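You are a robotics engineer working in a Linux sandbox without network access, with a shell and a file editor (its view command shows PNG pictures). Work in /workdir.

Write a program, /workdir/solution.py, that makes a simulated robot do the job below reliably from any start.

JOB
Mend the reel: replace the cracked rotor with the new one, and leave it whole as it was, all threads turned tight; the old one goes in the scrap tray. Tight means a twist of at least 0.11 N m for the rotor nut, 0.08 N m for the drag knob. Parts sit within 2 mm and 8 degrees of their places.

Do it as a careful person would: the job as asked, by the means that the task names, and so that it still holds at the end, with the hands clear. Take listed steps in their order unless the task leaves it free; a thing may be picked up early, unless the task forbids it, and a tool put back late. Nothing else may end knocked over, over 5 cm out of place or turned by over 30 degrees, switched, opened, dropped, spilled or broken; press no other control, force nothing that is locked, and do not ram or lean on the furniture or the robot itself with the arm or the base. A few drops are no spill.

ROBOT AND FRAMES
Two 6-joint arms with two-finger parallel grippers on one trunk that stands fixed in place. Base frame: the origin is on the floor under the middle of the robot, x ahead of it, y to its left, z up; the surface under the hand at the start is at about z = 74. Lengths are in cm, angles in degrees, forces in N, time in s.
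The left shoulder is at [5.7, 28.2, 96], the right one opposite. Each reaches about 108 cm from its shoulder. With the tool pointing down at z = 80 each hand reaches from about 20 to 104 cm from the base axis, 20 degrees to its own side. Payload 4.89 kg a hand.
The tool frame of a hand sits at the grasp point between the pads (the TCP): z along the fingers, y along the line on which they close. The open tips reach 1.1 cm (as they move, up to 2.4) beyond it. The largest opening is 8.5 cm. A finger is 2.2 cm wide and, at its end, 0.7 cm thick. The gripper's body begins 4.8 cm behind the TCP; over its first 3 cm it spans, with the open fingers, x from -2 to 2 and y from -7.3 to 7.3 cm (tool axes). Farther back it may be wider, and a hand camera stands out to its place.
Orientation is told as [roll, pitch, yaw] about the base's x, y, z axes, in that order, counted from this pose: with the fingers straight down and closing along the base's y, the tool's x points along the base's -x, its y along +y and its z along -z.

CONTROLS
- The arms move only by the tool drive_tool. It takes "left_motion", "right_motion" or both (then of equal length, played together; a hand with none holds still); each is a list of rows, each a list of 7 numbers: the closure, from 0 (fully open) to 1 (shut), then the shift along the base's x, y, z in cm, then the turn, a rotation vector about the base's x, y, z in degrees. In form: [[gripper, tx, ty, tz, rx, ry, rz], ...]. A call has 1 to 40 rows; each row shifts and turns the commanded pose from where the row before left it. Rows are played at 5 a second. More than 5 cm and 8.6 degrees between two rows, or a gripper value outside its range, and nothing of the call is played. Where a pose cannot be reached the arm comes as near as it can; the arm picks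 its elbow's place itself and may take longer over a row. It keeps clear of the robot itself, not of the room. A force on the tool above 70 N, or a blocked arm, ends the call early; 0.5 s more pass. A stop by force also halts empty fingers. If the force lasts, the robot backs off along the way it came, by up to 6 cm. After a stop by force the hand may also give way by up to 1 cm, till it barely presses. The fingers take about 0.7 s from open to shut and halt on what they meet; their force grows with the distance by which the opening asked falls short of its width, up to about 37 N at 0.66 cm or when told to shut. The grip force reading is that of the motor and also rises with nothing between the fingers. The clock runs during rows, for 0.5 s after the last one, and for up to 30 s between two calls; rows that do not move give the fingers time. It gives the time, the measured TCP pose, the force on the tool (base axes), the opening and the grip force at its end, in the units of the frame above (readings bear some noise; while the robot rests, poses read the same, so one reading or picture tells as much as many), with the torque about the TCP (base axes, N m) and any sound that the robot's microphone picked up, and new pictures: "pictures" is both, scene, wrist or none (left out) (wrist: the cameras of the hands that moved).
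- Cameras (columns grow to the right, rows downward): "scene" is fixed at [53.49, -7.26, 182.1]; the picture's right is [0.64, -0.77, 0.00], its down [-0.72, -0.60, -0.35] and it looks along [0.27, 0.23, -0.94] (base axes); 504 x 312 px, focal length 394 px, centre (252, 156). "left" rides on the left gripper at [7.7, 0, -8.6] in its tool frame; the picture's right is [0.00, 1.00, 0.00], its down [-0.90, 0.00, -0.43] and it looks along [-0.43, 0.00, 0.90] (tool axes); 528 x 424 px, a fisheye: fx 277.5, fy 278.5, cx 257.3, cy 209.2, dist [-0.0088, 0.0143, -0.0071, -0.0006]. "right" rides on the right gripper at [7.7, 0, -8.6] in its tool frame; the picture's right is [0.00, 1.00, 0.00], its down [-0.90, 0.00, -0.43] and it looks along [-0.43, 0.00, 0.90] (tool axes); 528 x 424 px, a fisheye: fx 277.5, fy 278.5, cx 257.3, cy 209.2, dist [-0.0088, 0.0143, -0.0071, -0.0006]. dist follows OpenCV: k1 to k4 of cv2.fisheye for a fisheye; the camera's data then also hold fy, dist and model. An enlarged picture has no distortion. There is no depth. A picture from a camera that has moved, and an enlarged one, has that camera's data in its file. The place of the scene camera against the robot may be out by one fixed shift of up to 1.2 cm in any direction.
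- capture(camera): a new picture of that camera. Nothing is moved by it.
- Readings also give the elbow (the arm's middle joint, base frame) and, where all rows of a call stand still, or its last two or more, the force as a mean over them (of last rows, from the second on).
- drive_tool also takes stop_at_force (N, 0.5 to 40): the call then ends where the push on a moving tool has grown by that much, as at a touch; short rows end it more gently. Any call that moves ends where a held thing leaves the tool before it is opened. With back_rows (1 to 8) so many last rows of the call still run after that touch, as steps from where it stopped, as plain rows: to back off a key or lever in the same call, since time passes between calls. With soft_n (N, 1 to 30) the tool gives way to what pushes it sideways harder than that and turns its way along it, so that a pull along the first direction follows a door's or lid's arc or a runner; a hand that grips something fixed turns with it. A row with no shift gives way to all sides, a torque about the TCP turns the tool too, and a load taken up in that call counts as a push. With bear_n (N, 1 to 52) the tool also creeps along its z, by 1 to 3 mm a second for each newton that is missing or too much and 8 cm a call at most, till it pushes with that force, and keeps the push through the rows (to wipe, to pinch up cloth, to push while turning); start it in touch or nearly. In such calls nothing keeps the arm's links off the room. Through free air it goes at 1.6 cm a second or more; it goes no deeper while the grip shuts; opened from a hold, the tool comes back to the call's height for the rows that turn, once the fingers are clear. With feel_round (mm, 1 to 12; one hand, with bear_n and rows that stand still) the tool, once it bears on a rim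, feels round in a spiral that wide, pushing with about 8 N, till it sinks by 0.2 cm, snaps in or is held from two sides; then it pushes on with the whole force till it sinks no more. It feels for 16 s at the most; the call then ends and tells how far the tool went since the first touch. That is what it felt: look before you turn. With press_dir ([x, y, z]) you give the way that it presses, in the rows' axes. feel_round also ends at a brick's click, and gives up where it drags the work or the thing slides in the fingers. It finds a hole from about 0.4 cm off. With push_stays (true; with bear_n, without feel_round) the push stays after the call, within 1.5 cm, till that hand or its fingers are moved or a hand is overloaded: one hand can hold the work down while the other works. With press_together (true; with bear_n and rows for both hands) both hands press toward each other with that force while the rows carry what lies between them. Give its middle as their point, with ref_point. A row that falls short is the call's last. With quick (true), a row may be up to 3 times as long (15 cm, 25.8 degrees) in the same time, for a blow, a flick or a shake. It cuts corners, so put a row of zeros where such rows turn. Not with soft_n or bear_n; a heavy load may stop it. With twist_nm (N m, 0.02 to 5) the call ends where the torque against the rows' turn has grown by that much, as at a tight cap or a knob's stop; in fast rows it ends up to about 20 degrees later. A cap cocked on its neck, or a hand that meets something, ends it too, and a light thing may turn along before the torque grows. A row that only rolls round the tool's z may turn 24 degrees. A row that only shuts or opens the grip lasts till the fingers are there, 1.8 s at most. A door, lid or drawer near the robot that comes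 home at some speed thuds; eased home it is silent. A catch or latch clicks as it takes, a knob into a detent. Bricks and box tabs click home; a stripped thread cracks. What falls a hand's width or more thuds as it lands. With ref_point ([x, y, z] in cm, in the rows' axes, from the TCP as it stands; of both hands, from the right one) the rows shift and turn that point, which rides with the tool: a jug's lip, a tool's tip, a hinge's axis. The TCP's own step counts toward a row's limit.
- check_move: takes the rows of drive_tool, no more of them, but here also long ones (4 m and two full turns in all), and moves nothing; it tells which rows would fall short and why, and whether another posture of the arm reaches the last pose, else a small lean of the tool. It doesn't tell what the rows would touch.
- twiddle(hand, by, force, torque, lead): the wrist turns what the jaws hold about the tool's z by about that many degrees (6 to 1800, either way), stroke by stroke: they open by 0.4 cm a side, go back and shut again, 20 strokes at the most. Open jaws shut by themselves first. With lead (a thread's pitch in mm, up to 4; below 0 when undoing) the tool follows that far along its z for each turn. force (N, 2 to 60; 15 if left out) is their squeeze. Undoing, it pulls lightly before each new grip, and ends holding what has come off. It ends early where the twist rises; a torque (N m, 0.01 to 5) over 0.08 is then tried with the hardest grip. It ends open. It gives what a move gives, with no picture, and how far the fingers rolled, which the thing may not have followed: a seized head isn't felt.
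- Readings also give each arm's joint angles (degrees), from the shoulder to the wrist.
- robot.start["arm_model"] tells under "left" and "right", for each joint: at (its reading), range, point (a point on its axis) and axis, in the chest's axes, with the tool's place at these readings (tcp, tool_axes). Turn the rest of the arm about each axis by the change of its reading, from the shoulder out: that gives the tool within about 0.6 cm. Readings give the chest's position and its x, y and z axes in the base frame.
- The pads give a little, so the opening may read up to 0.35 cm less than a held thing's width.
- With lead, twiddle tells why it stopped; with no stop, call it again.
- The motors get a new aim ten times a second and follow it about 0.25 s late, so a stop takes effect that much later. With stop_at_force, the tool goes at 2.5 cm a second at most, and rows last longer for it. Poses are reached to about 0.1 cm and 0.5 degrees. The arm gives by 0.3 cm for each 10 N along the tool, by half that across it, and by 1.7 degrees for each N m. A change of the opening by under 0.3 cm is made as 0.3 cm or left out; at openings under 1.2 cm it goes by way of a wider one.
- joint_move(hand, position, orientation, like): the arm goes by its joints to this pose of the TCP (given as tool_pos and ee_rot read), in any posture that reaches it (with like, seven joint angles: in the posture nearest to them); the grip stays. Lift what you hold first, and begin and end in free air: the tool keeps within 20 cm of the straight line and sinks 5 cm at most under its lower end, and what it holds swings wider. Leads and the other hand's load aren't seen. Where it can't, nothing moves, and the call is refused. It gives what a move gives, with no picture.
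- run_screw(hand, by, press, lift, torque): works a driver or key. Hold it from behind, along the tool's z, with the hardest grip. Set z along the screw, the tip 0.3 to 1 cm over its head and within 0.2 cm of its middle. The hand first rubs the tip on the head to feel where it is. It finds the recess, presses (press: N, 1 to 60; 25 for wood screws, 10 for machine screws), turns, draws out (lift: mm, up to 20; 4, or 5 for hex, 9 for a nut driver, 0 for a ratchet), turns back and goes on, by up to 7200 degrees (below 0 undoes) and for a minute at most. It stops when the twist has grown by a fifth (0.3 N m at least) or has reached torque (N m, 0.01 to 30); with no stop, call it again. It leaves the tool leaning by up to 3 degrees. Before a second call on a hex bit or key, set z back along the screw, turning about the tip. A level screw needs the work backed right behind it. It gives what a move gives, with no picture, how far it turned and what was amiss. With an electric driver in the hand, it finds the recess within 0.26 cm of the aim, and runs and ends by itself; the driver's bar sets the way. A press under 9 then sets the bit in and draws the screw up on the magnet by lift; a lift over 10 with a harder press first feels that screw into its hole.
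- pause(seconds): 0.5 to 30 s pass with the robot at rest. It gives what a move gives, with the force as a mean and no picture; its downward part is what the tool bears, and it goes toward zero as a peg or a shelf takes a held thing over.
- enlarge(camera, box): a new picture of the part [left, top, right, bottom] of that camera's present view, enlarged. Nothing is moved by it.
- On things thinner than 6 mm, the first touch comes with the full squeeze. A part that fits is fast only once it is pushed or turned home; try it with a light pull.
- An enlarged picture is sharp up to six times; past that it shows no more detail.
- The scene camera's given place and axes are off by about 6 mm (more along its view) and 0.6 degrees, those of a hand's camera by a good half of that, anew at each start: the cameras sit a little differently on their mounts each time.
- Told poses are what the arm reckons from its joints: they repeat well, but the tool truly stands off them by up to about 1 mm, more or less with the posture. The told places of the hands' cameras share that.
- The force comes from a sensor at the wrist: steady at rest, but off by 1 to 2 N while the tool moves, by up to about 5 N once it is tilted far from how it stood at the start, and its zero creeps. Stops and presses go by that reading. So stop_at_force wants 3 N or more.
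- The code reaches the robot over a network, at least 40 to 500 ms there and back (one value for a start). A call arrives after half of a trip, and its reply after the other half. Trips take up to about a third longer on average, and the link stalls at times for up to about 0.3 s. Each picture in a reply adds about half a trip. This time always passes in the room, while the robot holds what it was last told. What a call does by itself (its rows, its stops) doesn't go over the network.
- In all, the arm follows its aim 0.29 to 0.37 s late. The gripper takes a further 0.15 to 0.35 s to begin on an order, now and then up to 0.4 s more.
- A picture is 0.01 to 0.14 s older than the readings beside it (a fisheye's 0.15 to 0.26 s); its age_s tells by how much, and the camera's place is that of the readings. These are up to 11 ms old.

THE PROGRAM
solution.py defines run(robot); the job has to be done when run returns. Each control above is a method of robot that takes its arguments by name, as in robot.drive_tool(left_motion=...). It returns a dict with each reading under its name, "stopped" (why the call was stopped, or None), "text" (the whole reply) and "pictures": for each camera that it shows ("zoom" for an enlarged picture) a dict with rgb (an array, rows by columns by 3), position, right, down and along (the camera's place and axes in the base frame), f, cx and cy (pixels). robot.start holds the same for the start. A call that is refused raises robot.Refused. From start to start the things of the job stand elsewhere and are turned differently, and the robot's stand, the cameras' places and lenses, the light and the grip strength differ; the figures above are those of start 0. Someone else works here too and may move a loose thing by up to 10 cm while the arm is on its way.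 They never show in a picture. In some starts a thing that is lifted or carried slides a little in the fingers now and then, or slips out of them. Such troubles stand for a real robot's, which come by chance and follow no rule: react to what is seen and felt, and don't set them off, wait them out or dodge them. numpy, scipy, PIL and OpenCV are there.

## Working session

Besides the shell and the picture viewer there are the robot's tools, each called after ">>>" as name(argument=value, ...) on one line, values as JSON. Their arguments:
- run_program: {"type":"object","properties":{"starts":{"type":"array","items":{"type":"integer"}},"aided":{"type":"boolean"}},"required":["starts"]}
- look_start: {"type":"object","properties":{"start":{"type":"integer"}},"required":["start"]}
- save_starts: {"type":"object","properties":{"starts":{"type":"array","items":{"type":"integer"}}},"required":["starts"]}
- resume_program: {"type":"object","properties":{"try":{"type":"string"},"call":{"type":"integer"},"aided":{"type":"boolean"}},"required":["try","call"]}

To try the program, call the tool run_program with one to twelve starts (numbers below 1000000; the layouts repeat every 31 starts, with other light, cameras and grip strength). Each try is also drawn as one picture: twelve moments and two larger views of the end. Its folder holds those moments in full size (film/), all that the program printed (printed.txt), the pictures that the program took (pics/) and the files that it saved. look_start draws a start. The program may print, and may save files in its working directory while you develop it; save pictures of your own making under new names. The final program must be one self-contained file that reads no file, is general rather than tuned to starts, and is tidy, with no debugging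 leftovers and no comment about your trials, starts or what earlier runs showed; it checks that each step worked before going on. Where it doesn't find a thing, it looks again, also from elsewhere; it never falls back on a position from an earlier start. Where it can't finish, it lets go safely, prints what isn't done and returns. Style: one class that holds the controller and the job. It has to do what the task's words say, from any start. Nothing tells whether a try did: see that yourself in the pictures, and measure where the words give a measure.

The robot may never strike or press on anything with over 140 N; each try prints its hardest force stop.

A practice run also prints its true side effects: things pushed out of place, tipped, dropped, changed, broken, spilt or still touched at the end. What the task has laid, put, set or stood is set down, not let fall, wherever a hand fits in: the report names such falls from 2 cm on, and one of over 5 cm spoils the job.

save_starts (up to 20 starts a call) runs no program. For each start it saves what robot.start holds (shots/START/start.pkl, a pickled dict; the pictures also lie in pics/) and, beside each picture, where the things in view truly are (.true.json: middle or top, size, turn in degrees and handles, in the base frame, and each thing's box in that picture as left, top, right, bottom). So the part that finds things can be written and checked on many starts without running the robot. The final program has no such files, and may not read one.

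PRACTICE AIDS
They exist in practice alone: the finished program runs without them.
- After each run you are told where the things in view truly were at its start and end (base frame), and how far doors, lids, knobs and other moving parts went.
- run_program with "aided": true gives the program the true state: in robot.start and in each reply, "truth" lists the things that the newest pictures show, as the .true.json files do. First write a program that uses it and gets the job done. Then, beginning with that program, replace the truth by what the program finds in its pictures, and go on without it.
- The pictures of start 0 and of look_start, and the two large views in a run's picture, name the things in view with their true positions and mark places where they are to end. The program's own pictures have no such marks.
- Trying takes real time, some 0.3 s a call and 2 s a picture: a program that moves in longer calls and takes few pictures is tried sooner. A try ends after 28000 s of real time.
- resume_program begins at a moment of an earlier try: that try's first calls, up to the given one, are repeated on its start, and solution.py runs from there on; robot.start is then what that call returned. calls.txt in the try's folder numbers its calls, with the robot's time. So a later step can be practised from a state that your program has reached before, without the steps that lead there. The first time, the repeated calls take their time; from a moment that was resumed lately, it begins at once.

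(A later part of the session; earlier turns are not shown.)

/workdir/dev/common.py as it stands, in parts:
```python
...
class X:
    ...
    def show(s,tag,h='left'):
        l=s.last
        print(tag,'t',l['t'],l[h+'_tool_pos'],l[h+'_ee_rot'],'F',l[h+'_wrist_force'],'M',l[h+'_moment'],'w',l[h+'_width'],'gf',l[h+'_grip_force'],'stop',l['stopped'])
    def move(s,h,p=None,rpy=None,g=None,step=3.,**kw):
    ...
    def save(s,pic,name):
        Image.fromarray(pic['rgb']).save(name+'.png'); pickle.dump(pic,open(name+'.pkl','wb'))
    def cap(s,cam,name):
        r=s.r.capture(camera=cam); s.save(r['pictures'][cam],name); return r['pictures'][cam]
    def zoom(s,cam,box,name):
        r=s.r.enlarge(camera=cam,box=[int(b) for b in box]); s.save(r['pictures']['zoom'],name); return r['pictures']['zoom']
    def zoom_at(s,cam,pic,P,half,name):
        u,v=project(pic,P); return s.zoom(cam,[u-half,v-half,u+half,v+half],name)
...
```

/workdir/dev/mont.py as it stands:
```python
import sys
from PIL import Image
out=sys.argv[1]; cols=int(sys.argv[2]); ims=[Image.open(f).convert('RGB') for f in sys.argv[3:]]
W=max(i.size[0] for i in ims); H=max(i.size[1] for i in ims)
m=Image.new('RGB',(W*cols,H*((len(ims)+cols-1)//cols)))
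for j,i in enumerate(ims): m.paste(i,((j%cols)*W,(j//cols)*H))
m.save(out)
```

View /workdir/dev/m.png

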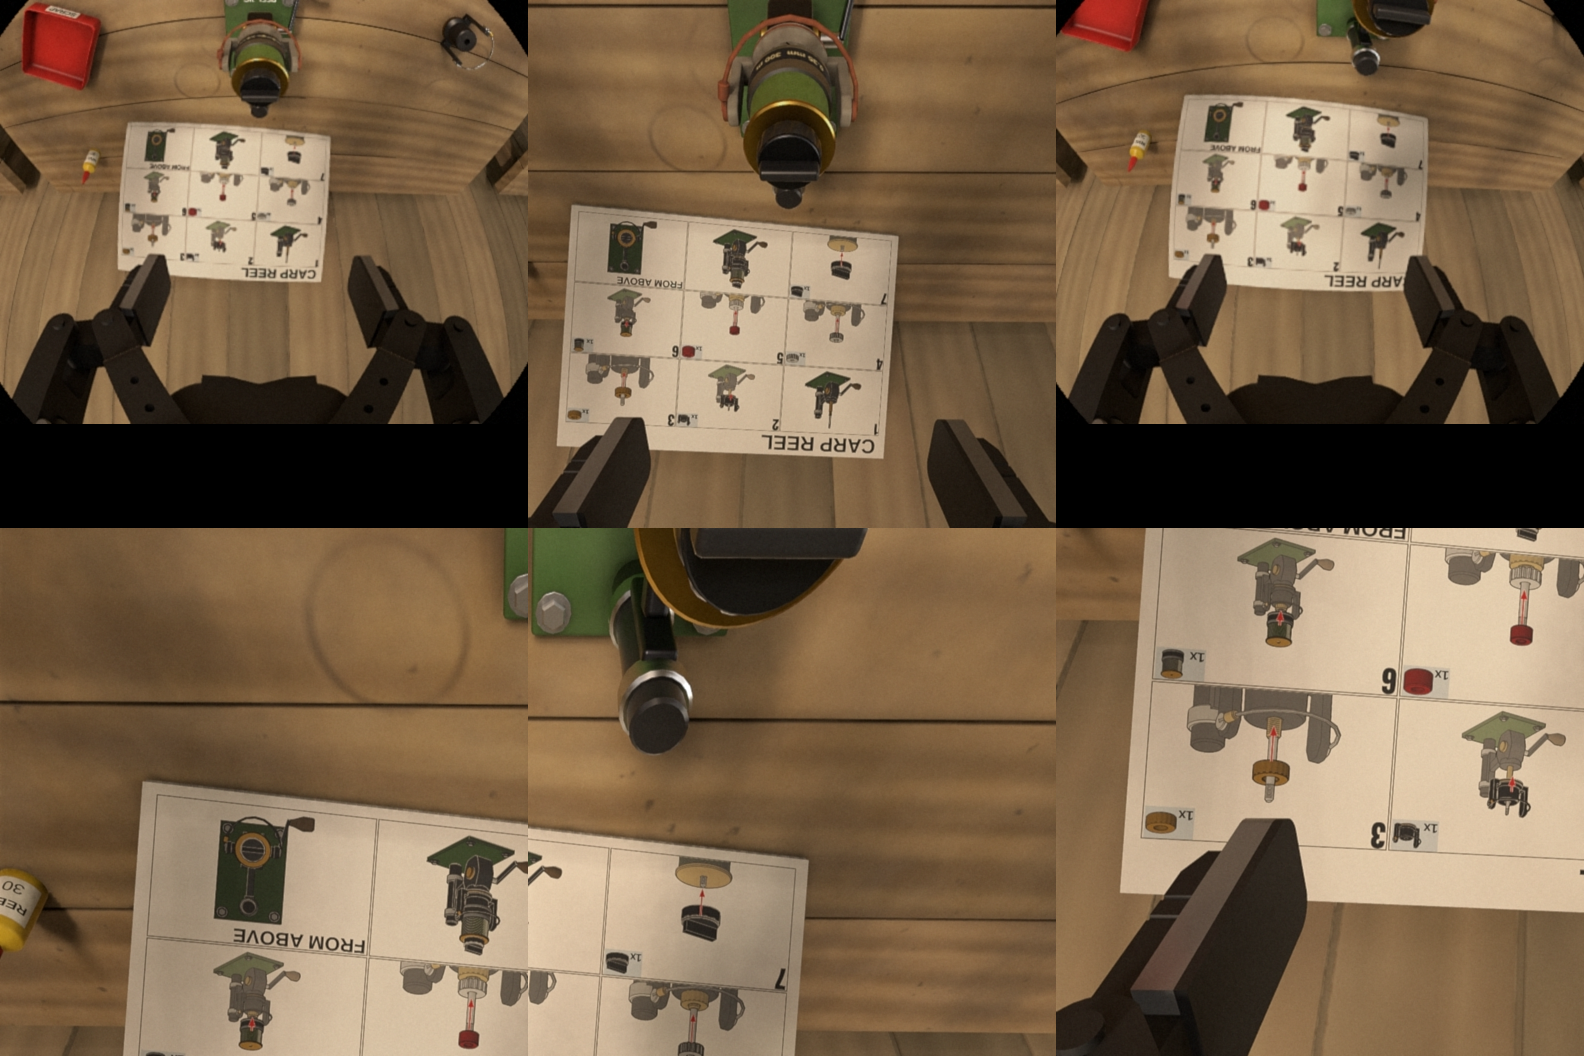

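View /workdir/dev/m2.png

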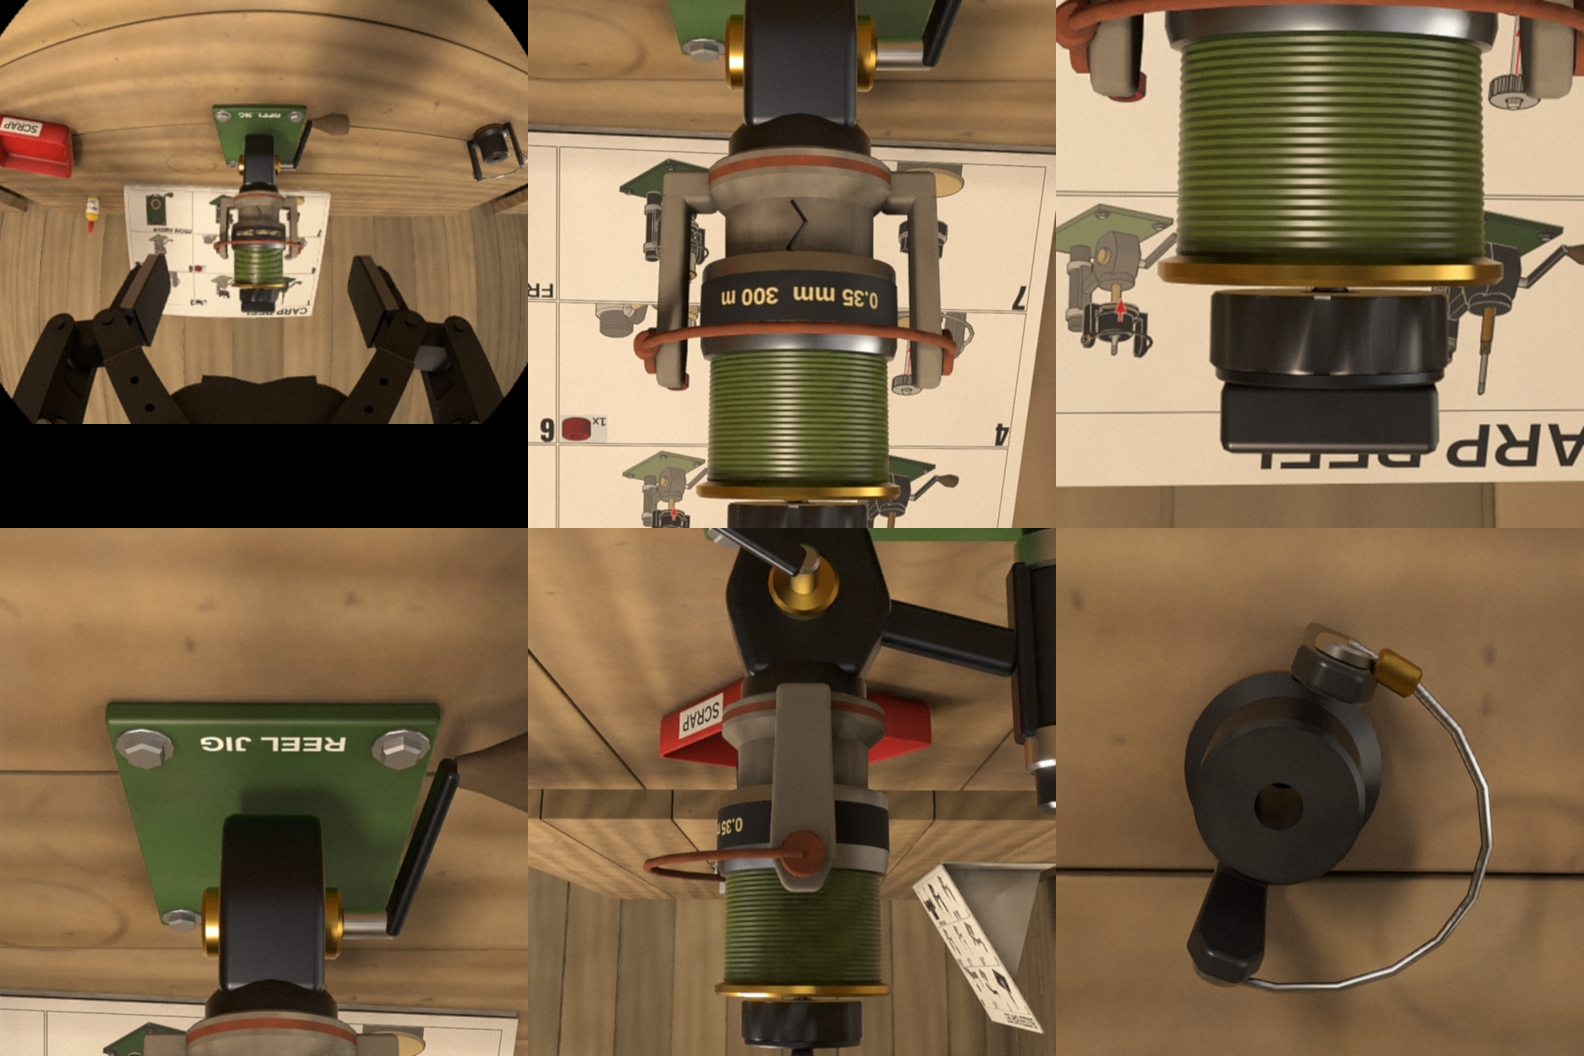

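```bash
cd /workdir; cat > dev/e2.py <<'EOF'
def run(robot):
    x=X(robot)
    x.move('left',[78,15,112],[0,-35,0])
    x.move('left',[96,10,104],[0,-35,0])
    p=x.cap('left','b')
    x.move('left',[94,10,106],[0,-45,0])
    p=x.cap('left','c')
    for j,v in enumerate([30,95,160]):
        for i,u in enumerate([120,200,280]):
            z=x.zoom('left',[u,v,u+100,v+100],'b_z%d%d'%(j,i))
    print([t for t in x.last.get('truth',[])])
EOF
cat dev/common.py dev/e2.py > solution.py
```

```text
(no output)
```

>>> run_program(starts=[1], aided=true)

```text
start 1: the program ran to its end; ended at 9 s after 14 calls; force stops 0; side effects: none; picture: runs/004_start1/film.png
truly, at the start (base frame, cm): rotor middle [79.3, 48.2, 77.1], turned 159.0 degrees; spool middle [82.0, 15.0, 89.2], turned -90.0 degrees; drag knob middle [82.0, 15.0, 93.7], turned -90.0 degrees; cracked rotor middle [80.7, 15.0, 86.3], turned -90.0 degrees; scrap top [81.2, -18.8, 74.4], turned -123.0 degrees
truly, at the end (base frame, cm): rotor middle [79.3, 48.2, 77.1], turned 159.0 degrees; spool middle [82.0, 15.0, 89.2], turned -90.0 degrees; drag knob middle [82.0, 15.0, 93.7], turned -90.0 degrees; cracked rotor middle [80.7, 15.0, 86.3], turned -90.0 degrees; scrap top [81.2, -18.8, 74.4], turned -123.0 degrees; leaflet middle [114.1, 7.7, 87.3], turned -97.0 degrees; scrap tray middle [81.2, -18.8, 75.5], turned -123.0 degrees
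move t 3.3 [78.09, 14.95, 111.95] [0.1, -35.2, 0.0] F [0.0, 1.6, 1.3] M [-0.22, 0.1, -0.05] w 8.53 gf 0.0 stop None
move t 5.4 [95.94, 10.04, 104.01] [0.1, -35.1, 0.0] F [-0.2, 0.8, 1.5] M [-0.13, 0.1, 0.0] w 8.53 gf 0.0 stop None
move t 6.7 [94.03, 9.94, 105.95] [0.1, -44.9, -0.1] F [-0.1, 1.2, 1.6] M [-0.15, 0.11, -0.05] w 8.53 gf 0.1 stop None
[{'name': 'rotor', 'centre': [79.3, 48.2, 77.1], 'size': [9.0, 8.0, 6.2], 'yaw': 159.0, 'tilt': 0, 'foot_top_z': [74.0, 80.2]}, {'name': 'spool', 'centre': [82.0, 15.0, 89.2], 'size': [5.5, 5.5, 6.2], 'yaw': -90.0, 'tilt': 0, 'foot_top_z': [86.1, 92.3]}, {'name': 'drag knob', 'centre': [82.0, 15.0, 93.7], 'size': [3.8, 3.8, 2.4], 'yaw': -90.0, 'tilt': 0, 'foot_top_z': [92.5, 94.9]}, {'name': 'cracked rotor', 'centre': [80.7, 15.0, 86.3], 'size': [9.0, 8.0, 6.2], 'yaw': -90.0, 'tilt': 0, 'foot_top_z': [83.2, 89.4]}, {'name': 'scrap', 'top': [81.2, -18.8, 74.4], 'size': [13.4, 13.4], 'yaw': -123.0}, {'name': 'leaflet', 'centre': [114.1, 7.7, 87.3], 'size': [42.0, 19.3, 26.5], 'yaw': -97.0, 'tilt': 0, 'foot_top_z': [74.0, 100.5]}, {'name': 'scrap tray', 'centre': [81.2, -18.8, 75.5], 'size': [14.0, 14.0, 3.0], 'yaw': -123.0, 'tilt': 0, 'foot_top_z': [74.0, 77.0]}]
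```

```bash
cd /workdir/runs/004_start1; python3 /workdir/dev/mont.py /workdir/dev/m.png 3 b_z??.png; python3 -c "
from PIL import Image
Image.open('/workdir/dev/m.png').rotate(180).save('/workdir/dev/m.png')"
```

```text
(no output)
```

View /workdir/dev/m.png

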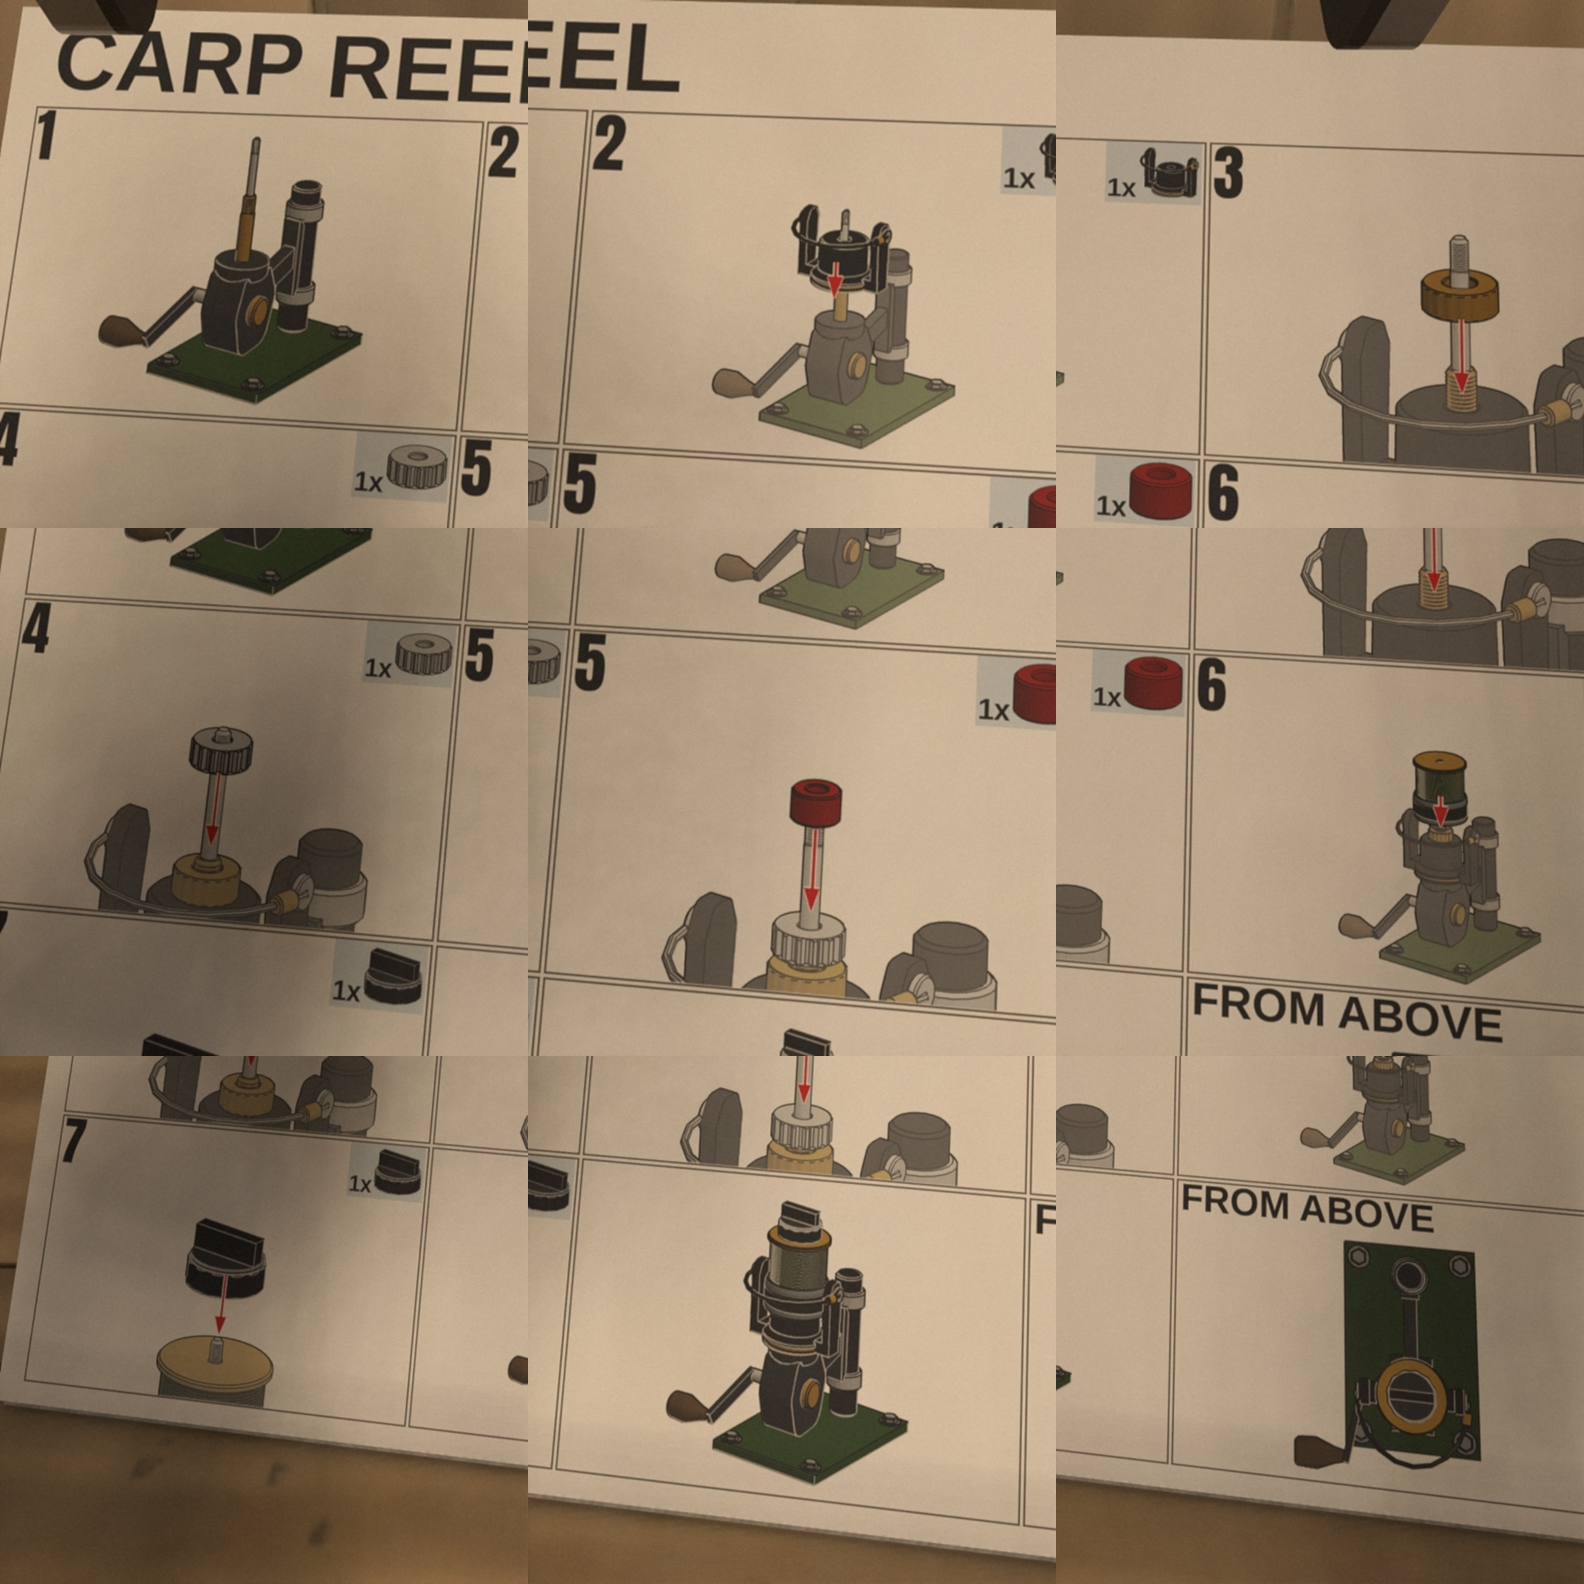

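```bash
cd /workdir; cat >> dev/common.py <<'EOF'
def tip(w): return 1.1+np.sqrt(5.75**2-(w/2-0.57)**2)-4.42
def G(w): return float(np.clip(1-w/8.5,0,1))
def obs(x,name,P=(82,15,90),half=60):
    p=x.cap('right',name+'_r'); x.zoom_at('right',p,P,half,name)
def extra(r):
    print('   >>',' | '.join(l for l in r['text'].split('\n') if not l.startswith(('left_','right_','chest','t:'))))
def truth(r):
    for t in r.get('truth',[]): print('     ',t)
EOF
cat > dev/e3.py <<'EOF'
def run(robot):
    x=X(robot)
    x.move('right',[82,-10,108],[0,0,90])
    x.move('right',[82,-3,96],[0,-55,90])
    x.move('left',[82,15,104],[0,0,0],g=G(5.5))
    p=x.cap('left','a'); x.zoom_at('left',p,[82,15,93],45,'a_z')
    x.move('left',[82,15,95.0],[0,0,0],step=1.5)
    obs(x,'b')
    for k in range(4):
        x.last=robot.twiddle(hand='left',by=-360,lead=-1.0,force=20,torque=0.5); x.show('tw'); extra(x.last); print(x.last.keys())
        obs(x,'c%d'%k); truth(robot.capture(camera='right'))
        if x.last['left_grip_force']>5: break
EOF
cat dev/common.py dev/e3.py > solution.py
```

```text
(no output)
```

>>> run_program(starts=[1], aided=true)

```text
start 1: the program ran to its end; ended at 177 s after 24 calls; force stops 0; side effects: none; picture: runs/005_start1/film.png
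truly, at the start (base frame, cm): rotor middle [79.3, 48.2, 77.1], turned 159.0 degrees; spool middle [82.0, 15.0, 89.2], turned -90.0 degrees; drag knob middle [82.0, 15.0, 93.7], turned -90.0 degrees; cracked rotor middle [80.7, 15.0, 86.3], turned -90.0 degrees; scrap top [81.2, -18.8, 74.4], turned -123.0 degrees
truly, at the end (base frame, cm): rotor middle [79.3, 48.2, 77.1], turned 159.0 degrees; spool middle [82.0, 15.0, 89.2], turned -90.0 degrees; drag knob middle [82.0, 15.0, 94.1], turned -90.0 degrees; cracked rotor middle [80.7, 15.0, 86.3], turned -90.0 degrees; scrap top [81.2, -18.8, 74.4], turned -123.0 degrees; scrap tray middle [81.2, -18.8, 75.5], turned -123.0 degrees; leaflet middle [114.1, 7.7, 87.3], turned -97.0 degrees; reel oil bottle middle [111.0, -25.0, 78.6], turned -90.0 degrees
, 5.5, 6.2], 'yaw': -90.0, 'tilt': 0, 'foot_top_z': [86.1, 92.3]}
      {'name': 'drag knob', 'centre': [82.0, 15.0, 94.0], 'size': [3.8, 3.8, 2.4], 'yaw': -90.0, 'tilt': 0, 'foot_top_z': [92.8, 95.2]}
      {'name': 'cracked rotor', 'centre': [80.7, 15.0, 86.3], 'size': [9.0, 8.0, 6.2], 'yaw': -90.0, 'tilt': 0, 'foot_top_z': [83.2, 89.4]}
      {'name': 'scrap', 'top': [81.2, -18.8, 74.4], 'size': [13.4, 13.4], 'yaw': -123.0}
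      {'name': 'scrap tray', 'centre': [81.2, -18.8, 75.5], 'size': [14.0, 14.0, 3.0], 'yaw': -123.0, 'tilt': 0, 'foot_top_z': [74.0, 77.0]}
      {'name': 'leaflet', 'centre': [114.1, 7.7, 87.3], 'size': [42.0, 19.3, 26.5], 'yaw': -97.0, 'tilt': 0, 'foot_top_z': [74.0, 100.5]}
      {'name': 'reel oil bottle', 'centre': [111.0, -25.0, 78.6], 'size': [3.2, 3.2, 9.2], 'yaw': -90.0, 'tilt': 0, 'foot_top_z': [74.0, 83.2]}
tw t 176.9 [82.01, 14.96, 95.71] [-0.3, -0.7, -0.2] F [0.1, -0.2, 0.2] M [0.02, 0.01, -0.01] w 5.67 gf 0.2 stop None
   >> fingers rolled: -360.0 | strokes: 4
dict_keys(['stopped', 'text', 't', 'left_tool_pos', 'left_ee_rot', 'left_wrist_force', 'left_mean force', 'left_moment', 'left_width', 'left_grip_force', 'left_joint angles', 'left_elbow', 'right_tool_pos', 'right_ee_rot', 'right_wrist_force', 'right_mean force', 'right_moment', 'right_width', 'right_grip_force', 'right_joint angles', 'right_elbow', 'chest position', 'chest axes', 'fingers rolled', 'strokes', 'truth', 'pictures'])
      {'name': 'rotor', 'centre': [79.3, 48.2, 77.1], 'size': [9.0, 8.0, 6.2], 'yaw': 159.0, 'tilt': 0, 'foot_top_z': [74.0, 80.2]}
      {'name': 'spool', 'centre': [82.0, 15.0, 89.2], 'size': [5.5, 5.5, 6.2], 'yaw': -90.0, 'tilt': 0, 'foot_top_z': [86.1, 92.3]}
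      {'name': 'drag knob', 'centre': [82.0, 15.0, 94.1], 'size': [3.8, 3.8, 2.4], 'yaw': -90.0, 'tilt': 0, 'foot_top_z': [92.9, 95.3]}
      {'name': 'cracked rotor', 'centre': [80.7, 15.0, 86.3], 'size': [9.0, 8.0, 6.2], 'yaw': -90.0, 'tilt': 0, 'foot_top_z': [83.2, 89.4]}
      {'name': 'scrap', 'top': [81.2, -18.8, 74.4], 'size': [13.4, 13.4], 'yaw': -123.0}
      {'name': 'scrap tray', 'centre': [81.2, -18.8, 75.5], 'size': [14.0, 14.0, 3.0], 'yaw': -123.0, 'tilt': 0, 'foot_top_z': [74.0, 77.0]}
      {'name': 'leaflet', 'centre': [114.1, 7.7, 87.3], 'size': [42.0, 19.3, 26.5], 'yaw': -97.0, 'tilt': 0, 'foot_top_z': [74.0, 100.5]}
      {'name': 'reel oil bottle', 'centre': [111.0, -25.0, 78.6], 'size': [3.2, 3.2, 9.2], 'yaw': -90.0, 'tilt': 0, 'foot_top_z': [74.0, 83.2]}
```

```bash
cd /workdir/runs/005_start1; grep -v "'name'" printed.txt | cut -c1-250; grep knob printed.txt; python3 /workdir/dev/mont.py /workdir/dev/m.png 3 a.png a_z.png b_r.png b.png c0.png c3.png
```

```text
move t 3.1 [82.0, -9.97, 107.99] [-0.1, 0.1, 89.9] F [0.2, 0.3, 0.1] M [-0.03, 0.03, 0.0] w 8.53 gf 0.0 stop None
move t 5.2 [82.04, -3.0, 96.09] [-0.1, -55.2, 90.2] F [0.6, 1.0, 1.5] M [-0.3, -0.01, 0.12] w 8.53 gf 0.1 stop None
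move t 8.7 [81.97, 15.0, 103.9] [0.0, 0.0, -0.1] F [0.1, 0.3, 0.4] M [-0.07, 0.0, 0.01] w 5.52 gf 0.1 stop None
move t 11.1 [82.01, 15.02, 95.01] [0.0, 0.0, -0.1] F [-0.1, 0.3, 0.0] M [-0.06, -0.03, 0.01] w 5.52 gf 0.1 stop None
tw t 51.6 [82.02, 14.97, 95.18] [-0.5, -0.2, -0.1] F [0.2, 0.0, -0.3] M [-0.01, 0.02, 0.01] w 5.67 gf 0.1 stop None
   >> fingers rolled: -360.0 | strokes: 4
dict_keys(['stopped', 'text', 't', 'left_tool_pos', 'left_ee_rot', 'left_wrist_force', 'left_mean force', 'left_moment', 'left_width', 'left_grip_force', 'left_joint angles', 'left_elbow', 'right_tool_pos', 'right_ee_rot', 'right_wrist_force', 'right
tw t 94.1 [81.98, 14.96, 95.37] [-0.5, -0.4, -0.1] F [0.2, 0.3, 0.4] M [-0.06, 0.04, 0.01] w 5.67 gf 0.1 stop None
   >> fingers rolled: -360.0 | strokes: 4
dict_keys(['stopped', 'text', 't', 'left_tool_pos', 'left_ee_rot', 'left_wrist_force', 'left_mean force', 'left_moment', 'left_width', 'left_grip_force', 'left_joint angles', 'left_elbow', 'right_tool_pos', 'right_ee_rot', 'right_wrist_force', 'right
tw t 135.2 [81.98, 14.98, 95.53] [-0.8, -0.7, -0.2] F [0.1, -0.2, 0.1] M [0.0, 0.0, -0.01] w 5.67 gf 0.0 stop None
   >> fingers rolled: -360.0 | strokes: 4
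dict_keys(['stopped', 'text', 't', 'left_tool_pos', 'left_ee_rot', 'left_wrist_force', 'left_mean force', 'left_moment', 'left_width', 'left_grip_force', 'left_joint angles', 'left_elbow', 'right_tool_pos', 'right_ee_rot', 'right_wrist_force', 'right
tw t 176.9 [82.01, 14.96, 95.71] [-0.3, -0.7, -0.2] F [0.1, -0.2, 0.2] M [0.02, 0.01, -0.01] w 5.67 gf 0.2 stop None
   >> fingers rolled: -360.0 | strokes: 4
dict_keys(['stopped', 'text', 't', 'left_tool_pos', 'left_ee_rot', 'left_wrist_force', 'left_mean force', 'left_moment', 'left_width', 'left_grip_force', 'left_joint angles', 'left_elbow', 'right_tool_pos', 'right_ee_rot', 'right_wrist_force', 'right
      {'name': 'drag knob', 'centre': [82.0, 15.0, 93.8], 'size': [3.8, 3.8, 2.4], 'yaw': -90.0, 'tilt': 0, 'foot_top_z': [92.6, 95.0]}
      {'name': 'drag knob', 'centre': [82.0, 15.0, 93.9], 'size': [3.8, 3.8, 2.4], 'yaw': -90.0, 'tilt': 0, 'foot_top_z': [92.7, 95.1]}
      {'name': 'drag knob', 'centre': [82.0, 15.0, 94.0], 'size': [3.8, 3.8, 2.4], 'yaw': -90.0, 'tilt': 0, 'foot_top_z': [92.8, 95.2]}
      {'name': 'drag knob', 'centre': [82.0, 15.0, 94.1], 'size': [3.8, 3.8, 2.4], 'yaw': -90.0, 'tilt': 0, 'foot_top_z': [92.9, 95.3]}
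```

View /workdir/dev/m.png

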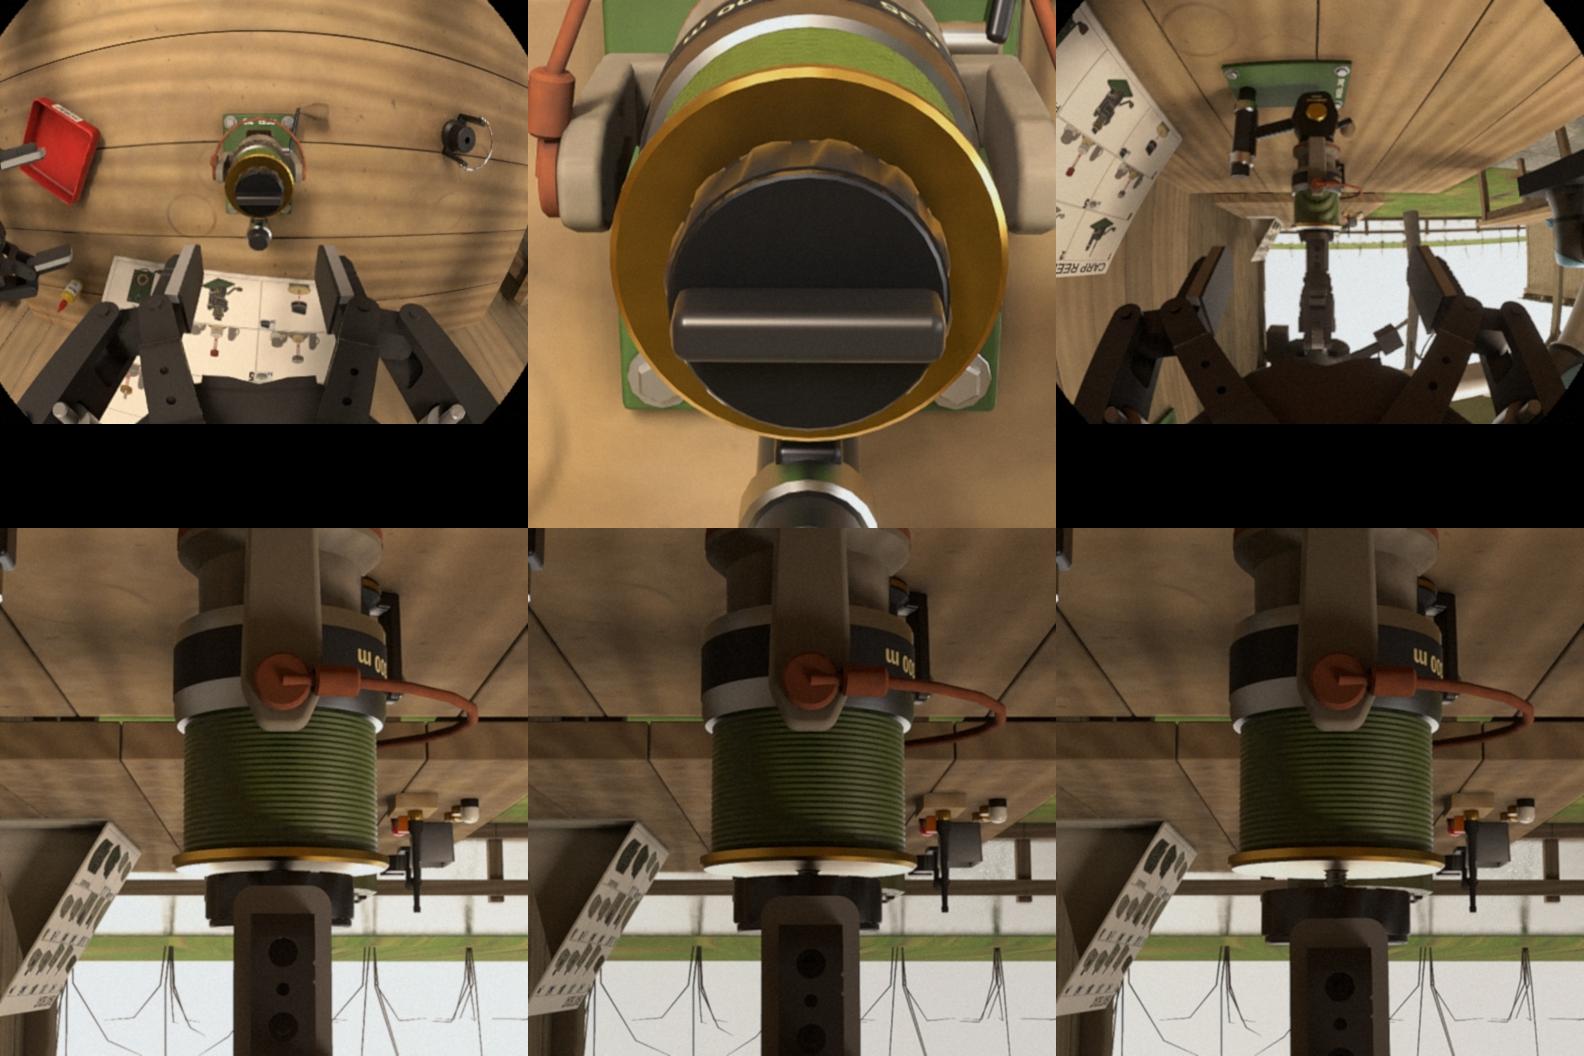

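```bash
cd /workdir; cat >> dev/common.py <<'EOF'
def rows(x,h,rs,**kw):
    x.g[h]=rs[-1][0]
    x.last=x.r.drive_tool(**{h+'_motion':[[float(v) for v in r] for r in rs]},**kw); return x.last
def grip(x,h,g,n=1): return rows(x,h,[[g,0,0,0,0,0,0]]*n)
def roll(x,h,ang,dz=0,per=24,**kw):
    n=int(np.ceil(abs(ang)/per))
    return rows(x,h,[[x.g[h],0,0,dz/n,0,0,ang/n]]*n,**kw)
def tr(x,*names):
    r=x.r.capture(camera='right')
    for t in r.get('truth',[]):
        if not names or t['name'] in names: print('     ',t['name'],t.get('centre'),t['size'],t['yaw'],t.get('tilt'),t.get('foot_top_z'))
def j7(x,h): return x.last[h+'_joint angles'][6]
EOF
cat > dev/e4.py <<'EOF'
def run(robot):
    x=X(robot); h='left'
    x.move('right',[82,-10,108],[0,0,90])
    x.move('right',[82,-3,96],[0,-55,90])
    x.move('left',[82,15,104],[0,0,0],g=G(5.0))
    x.move('left',[82,15,95.0],[0,0,0],step=1.5)
    for k in range(9):
        roll(x,h,-165-j7(x,h)); x.show('back')
        grip(x,h,1); x.show('grip')
        roll(x,h,330,dz=0.092); x.show('turn'); extra(x.last)
        rows(x,h,[[1,0,0,0.2,0,0,0],[1,0,0,0,0,0,0],[1,0,0,0,0,0,0]]); x.show('pull'); 
        f=x.last['left_wrist_force'][2]
        tr(x,'drag knob')
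        if f>-2: break
        rows(x,h,[[1,0,0,-0.2,0,0,0]])
        grip(x,h,G(5.0))
    obs(x,'c')
EOF
cat dev/common.py dev/e4.py > solution.py
```

```text
(no output)
```

>>> run_program(starts=[1], aided=true)

```text
start 1: the program ran to its end; ended at 95 s after 53 calls; force stops 0; side effects: rl knob is still touched; picture: runs/006_start1/film.png
truly, at the start (base frame, cm): rotor middle [79.3, 48.2, 77.1], turned 159.0 degrees; spool middle [82.0, 15.0, 89.2], turned -90.0 degrees; drag knob middle [82.0, 15.0, 93.7], turned -90.0 degrees; cracked rotor middle [80.7, 15.0, 86.3], turned -90.0 degrees; scrap top [81.2, -18.8, 74.4], turned -123.0 degrees
truly, at the end (base frame, cm): rotor middle [79.3, 48.2, 77.1], turned 159.0 degrees; spool middle [82.0, 15.0, 89.2], turned -90.0 degrees; drag knob middle [82.0, 15.0, 94.6], turned 59.0 degrees; cracked rotor middle [80.7, 15.0, 86.3], turned -90.0 degrees; scrap top [81.2, -18.8, 74.4], turned -123.0 degrees; scrap tray middle [81.2, -18.8, 75.5], turned -123.0 degrees; leaflet middle [114.1, 7.7, 87.3], turned -97.0 degrees; reel oil bottle middle [111.0, -25.0, 78.6], turned -90.0 degrees
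3.8, 2.4] 179.0 0 [92.8, 95.2]
back t 51.0 [82.01, 15.0, 95.48] [-0.1, -0.2, -175.0] F [0.3, -0.1, 0.0] M [0.01, 0.04, 0.01] w 4.96 gf 0.1 stop None
grip t 53.1 [82.02, 14.95, 95.49] [0.0, -0.2, -175.0] F [0.3, 0.0, -0.3] M [-0.03, 0.05, 0.03] w 3.76 gf 34.6 stop None
turn t 56.7 [82.02, 14.96, 95.58] [0.0, -0.2, 155.0] F [0.3, -0.1, 0.5] M [0.01, 0.02, -0.03] w 3.76 gf 34.5 stop None
   >> left joints allow a turn about the tool's z of: [340.0, -10.0]
pull t 58.0 [82.02, 14.96, 95.58] [0.0, -0.2, 155.0] F [-0.6, 0.1, -5.2] M [-0.02, -0.06, 0.0] w 3.76 gf 34.2 stop None
      drag knob [82.0, 15.0, 94.0] [3.8, 3.8, 2.4] 149.0 0 [92.8, 95.2]
back t 63.8 [82.0, 15.02, 95.64] [0.0, -0.1, -174.9] F [0.1, -0.1, -0.2] M [-0.02, 0.0, 0.01] w 4.96 gf 0.0 stop None
grip t 65.1 [82.01, 14.97, 95.65] [0.1, 0.0, -174.9] F [-0.1, -0.4, 0.1] M [-0.05, -0.02, 0.0] w 3.76 gf 34.5 stop None
turn t 68.7 [82.0, 14.95, 95.76] [0.1, -0.1, 154.9] F [-0.1, -0.2, 0.5] M [-0.01, -0.03, -0.04] w 3.76 gf 34.2 stop None
   >> left joints allow a turn about the tool's z of: [340.0, -10.0]
pull t 70.0 [82.0, 14.95, 95.76] [0.1, -0.1, 154.9] F [0.0, -0.2, -5.2] M [0.0, 0.01, -0.01] w 3.76 gf 34.6 stop None
      drag knob [82.0, 15.0, 94.1] [3.8, 3.8, 2.4] 119.0 0 [92.9, 95.3]
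back t 75.8 [81.99, 15.03, 95.78] [0.0, -0.2, -174.9] F [0.3, -0.2, 0.1] M [0.03, 0.03, 0.0] w 5.04 gf 0.1 stop None
grip t 77.3 [82.02, 14.98, 95.78] [0.1, -0.2, -174.9] F [0.9, -2.2, 0.8] M [-0.12, 0.06, 0.0] w 3.76 gf 34.7 stop None
turn t 80.9 [82.0, 14.97, 95.87] [0.1, 0.0, 154.9] F [0.2, -0.1, 0.5] M [-0.04, 0.04, -0.02] w 3.76 gf 34.8 stop None
   >> left joints allow a turn about the tool's z of: [340.0, -10.0]
pull t 82.2 [82.01, 14.97, 95.88] [0.1, -0.2, 154.9] F [-2.7, -0.2, -3.3] M [-0.06, -0.02, 0.01] w 3.76 gf 34.4 stop None
      drag knob [82.0, 15.0, 94.2] [3.8, 3.8, 2.4] 89.0 0 [93.0, 95.4]
back t 88.0 [82.06, 14.97, 95.9] [-0.1, -0.2, -174.7] F [0.4, 0.0, 0.1] M [-0.02, 0.04, -0.01] w 5.04 gf 0.0 stop None
grip t 89.4 [82.06, 14.96, 95.91] [-0.1, -0.2, -174.7] F [0.3, -0.1, 0.3] M [-0.08, 0.01, 0.01] w 3.76 gf 35.6 stop None
turn t 92.9 [82.05, 14.97, 96.04] [0.0, -0.1, 155.2] F [0.4, 0.3, 0.5] M [-0.06, 0.05, 0.0] w 3.76 gf 35.0 stop None
   >> left joints allow a turn about the tool's z of: [340.0, -10.0]
pull t 94.2 [82.06, 14.97, 96.24] [0.0, -0.1, 155.2] F [0.3, 0.3, -0.2] M [-0.05, 0.03, -0.01] w 3.76 gf 35.1 stop None
      drag knob [82.0, 15.0, 94.6] [3.8, 3.8, 2.4] 59.0 0 [93.4, 95.8]
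```

```bash
cd /workdir; cat $(ls -d runs/* | tail -1)/printed.txt | cut -c1-200
```

```text
move t 3.1 [82.0, -9.97, 107.99] [-0.1, 0.1, 89.9] F [0.2, 0.3, 0.1] M [-0.03, 0.03, 0.0] w 8.53 gf 0.0 stop None
move t 5.2 [82.04, -3.0, 96.09] [-0.1, -55.2, 90.2] F [0.6, 1.0, 1.5] M [-0.3, -0.01, 0.12] w 8.53 gf 0.1 stop None
move t 8.7 [81.97, 15.0, 103.9] [0.0, 0.0, -0.1] F [0.1, 0.3, 0.4] M [-0.07, 0.0, 0.01] w 5.04 gf 0.1 stop None
move t 10.6 [82.02, 14.99, 95.04] [0.0, 0.0, -0.1] F [0.5, 0.3, 0.4] M [-0.06, 0.07, 0.02] w 5.04 gf 0.1 stop None
back t 12.9 [82.03, 14.99, 95.04] [-0.1, -0.1, -174.8] F [0.2, 0.2, 0.7] M [-0.05, 0.01, 0.0] w 5.04 gf 0.0 stop None
grip t 15.1 [82.03, 14.96, 95.06] [0.0, -0.1, -174.8] F [0.5, -1.7, 0.8] M [-0.06, 0.02, 0.01] w 3.76 gf 34.8 stop None
turn t 18.7 [82.04, 14.95, 95.16] [0.0, 0.1, 155.3] F [1.4, -2.6, 0.3] M [-0.02, 0.01, 0.0] w 3.76 gf 33.6 stop None
   >> left joints allow a turn about the tool's z of: [340.0, -10.0]
pull t 20.0 [82.04, 14.95, 95.16] [0.1, 0.1, 155.5] F [1.6, -2.8, -3.4] M [-0.04, -0.01, 0.01] w 3.76 gf 35.4 stop None
      drag knob [82.0, 15.0, 93.8] [3.8, 3.8, 2.4] -120.0 0 [92.6, 95.0]
back t 26.0 [82.03, 15.02, 95.21] [0.1, -0.1, -174.8] F [0.2, -0.1, 0.3] M [0.0, 0.01, 0.0] w 4.96 gf 0.0 stop None
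grip t 28.0 [82.01, 14.96, 95.23] [0.2, -0.1, -174.8] F [0.5, -0.4, 0.0] M [0.02, 0.07, 0.0] w 3.76 gf 34.2 stop None
turn t 31.7 [82.01, 14.95, 95.34] [0.1, 0.0, 155.1] F [0.4, 0.2, 0.0] M [-0.05, 0.02, -0.02] w 3.76 gf 34.4 stop None
   >> left joints allow a turn about the tool's z of: [340.0, -10.0]
pull t 33.0 [82.01, 14.95, 95.34] [0.1, -0.1, 155.2] F [-0.2, 0.0, -5.1] M [-0.01, -0.01, 0.0] w 3.76 gf 34.6 stop None
      drag knob [82.0, 15.0, 93.9] [3.8, 3.8, 2.4] -151.0 0 [92.7, 95.1]
back t 38.7 [82.0, 15.0, 95.35] [-0.1, -0.2, -175.1] F [0.1, 0.0, -0.1] M [-0.01, 0.01, -0.01] w 4.96 gf 0.1 stop None
grip t 40.2 [82.0, 14.95, 95.36] [0.0, -0.2, -175.1] F [0.9, -1.9, 0.9] M [-0.14, 0.08, -0.01] w 3.76 gf 34.8 stop None
turn t 43.8 [82.0, 14.95, 95.41] [-0.1, 0.1, 154.8] F [-0.1, -0.2, -0.7] M [-0.01, 0.04, -0.01] w 3.76 gf 35.0 stop None
   >> left joints allow a turn about the tool's z of: [340.0, -10.0]
pull t 45.1 [82.0, 14.95, 95.41] [-0.1, 0.0, 154.9] F [0.2, 0.2, -5.1] M [-0.05, 0.04, 0.01] w 3.76 gf 34.6 stop None
      drag knob [82.0, 15.0, 94.0] [3.8, 3.8, 2.4] 179.0 0 [92.8, 95.2]
back t 51.0 [82.01, 15.0, 95.48] [-0.1, -0.2, -175.0] F [0.3, -0.1, 0.0] M [0.01, 0.04, 0.01] w 4.96 gf 0.1 stop None
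grip t 53.1 [82.02, 14.95, 95.49] [0.0, -0.2, -175.0] F [0.3, 0.0, -0.3] M [-0.03, 0.05, 0.03] w 3.76 gf 34.6 stop None
turn t 56.7 [82.02, 14.96, 95.58] [0.0, -0.2, 155.0] F [0.3, -0.1, 0.5] M [0.01, 0.02, -0.03] w 3.76 gf 34.5 stop None
   >> left joints allow a turn about the tool's z of: [340.0, -10.0]
pull t 58.0 [82.02, 14.96, 95.58] [0.0, -0.2, 155.0] F [-0.6, 0.1, -5.2] M [-0.02, -0.06, 0.0] w 3.76 gf 34.2 stop None
      drag knob [82.0, 15.0, 94.0] [3.8, 3.8, 2.4] 149.0 0 [92.8, 95.2]
back t 63.8 [82.0, 15.02, 95.64] [0.0, -0.1, -174.9] F [0.1, -0.1, -0.2] M [-0.02, 0.0, 0.01] w 4.96 gf 0.0 stop None
grip t 65.1 [82.01, 14.97, 95.65] [0.1, 0.0, -174.9] F [-0.1, -0.4, 0.1] M [-0.05, -0.02, 0.0] w 3.76 gf 34.5 stop None
turn t 68.7 [82.0, 14.95, 95.76] [0.1, -0.1, 154.9] F [-0.1, -0.2, 0.5] M [-0.01, -0.03, -0.04] w 3.76 gf 34.2 stop None
   >> left joints allow a turn about the tool's z of: [340.0, -10.0]
pull t 70.0 [82.0, 14.95, 95.76] [0.1, -0.1, 154.9] F [0.0, -0.2, -5.2] M [0.0, 0.01, -0.01] w 3.76 gf 34.6 stop None
      drag knob [82.0, 15.0, 94.1] [3.8, 3.8, 2.4] 119.0 0 [92.9, 95.3]
back t 75.8 [81.99, 15.03, 95.78] [0.0, -0.2, -174.9] F [0.3, -0.2, 0.1] M [0.03, 0.03, 0.0] w 5.04 gf 0.1 stop None
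grip t 77.3 [82.02, 14.98, 95.78] [0.1, -0.2, -174.9] F [0.9, -2.2, 0.8] M [-0.12, 0.06, 0.0] w 3.76 gf 34.7 stop None
turn t 80.9 [82.0, 14.97, 95.87] [0.1, 0.0, 154.9] F [0.2, -0.1, 0.5] M [-0.04, 0.04, -0.02] w 3.76 gf 34.8 stop None
   >> left joints allow a turn about the tool's z of: [340.0, -10.0]
pull t 82.2 [82.01, 14.97, 95.88] [0.1, -0.2, 154.9] F [-2.7, -0.2, -3.3] M [-0.06, -0.02, 0.01] w 3.76 gf 34.4 stop None
      drag knob [82.0, 15.0, 94.2] [3.8, 3.8, 2.4] 89.0 0 [93.0, 95.4]
back t 88.0 [82.06, 14.97, 95.9] [-0.1, -0.2, -174.7] F [0.4, 0.0, 0.1] M [-0.02, 0.04, -0.01] w 5.04 gf 0.0 stop None
grip t 89.4 [82.06, 14.96, 95.91] [-0.1, -0.2, -174.7] F [0.3, -0.1, 0.3] M [-0.08, 0.01, 0.01] w 3.76 gf 35.6 stop None
turn t 92.9 [82.05, 14.97, 96.04] [0.0, -0.1, 155.2] F [0.4, 0.3, 0.5] M [-0.06, 0.05, 0.0] w 3.76 gf 35.0 stop None
   >> left joints allow a turn about the tool's z of: [340.0, -10.0]
pull t 94.2 [82.06, 14.97, 96.24] [0.0, -0.1, 155.2] F [0.3, 0.3, -0.2] M [-0.05, 0.03, -0.01] w 3.76 gf 35.1 stop None
      drag knob [82.0, 15.0, 94.6] [3.8, 3.8, 2.4] 59.0 0 [93.4, 95.8]
```

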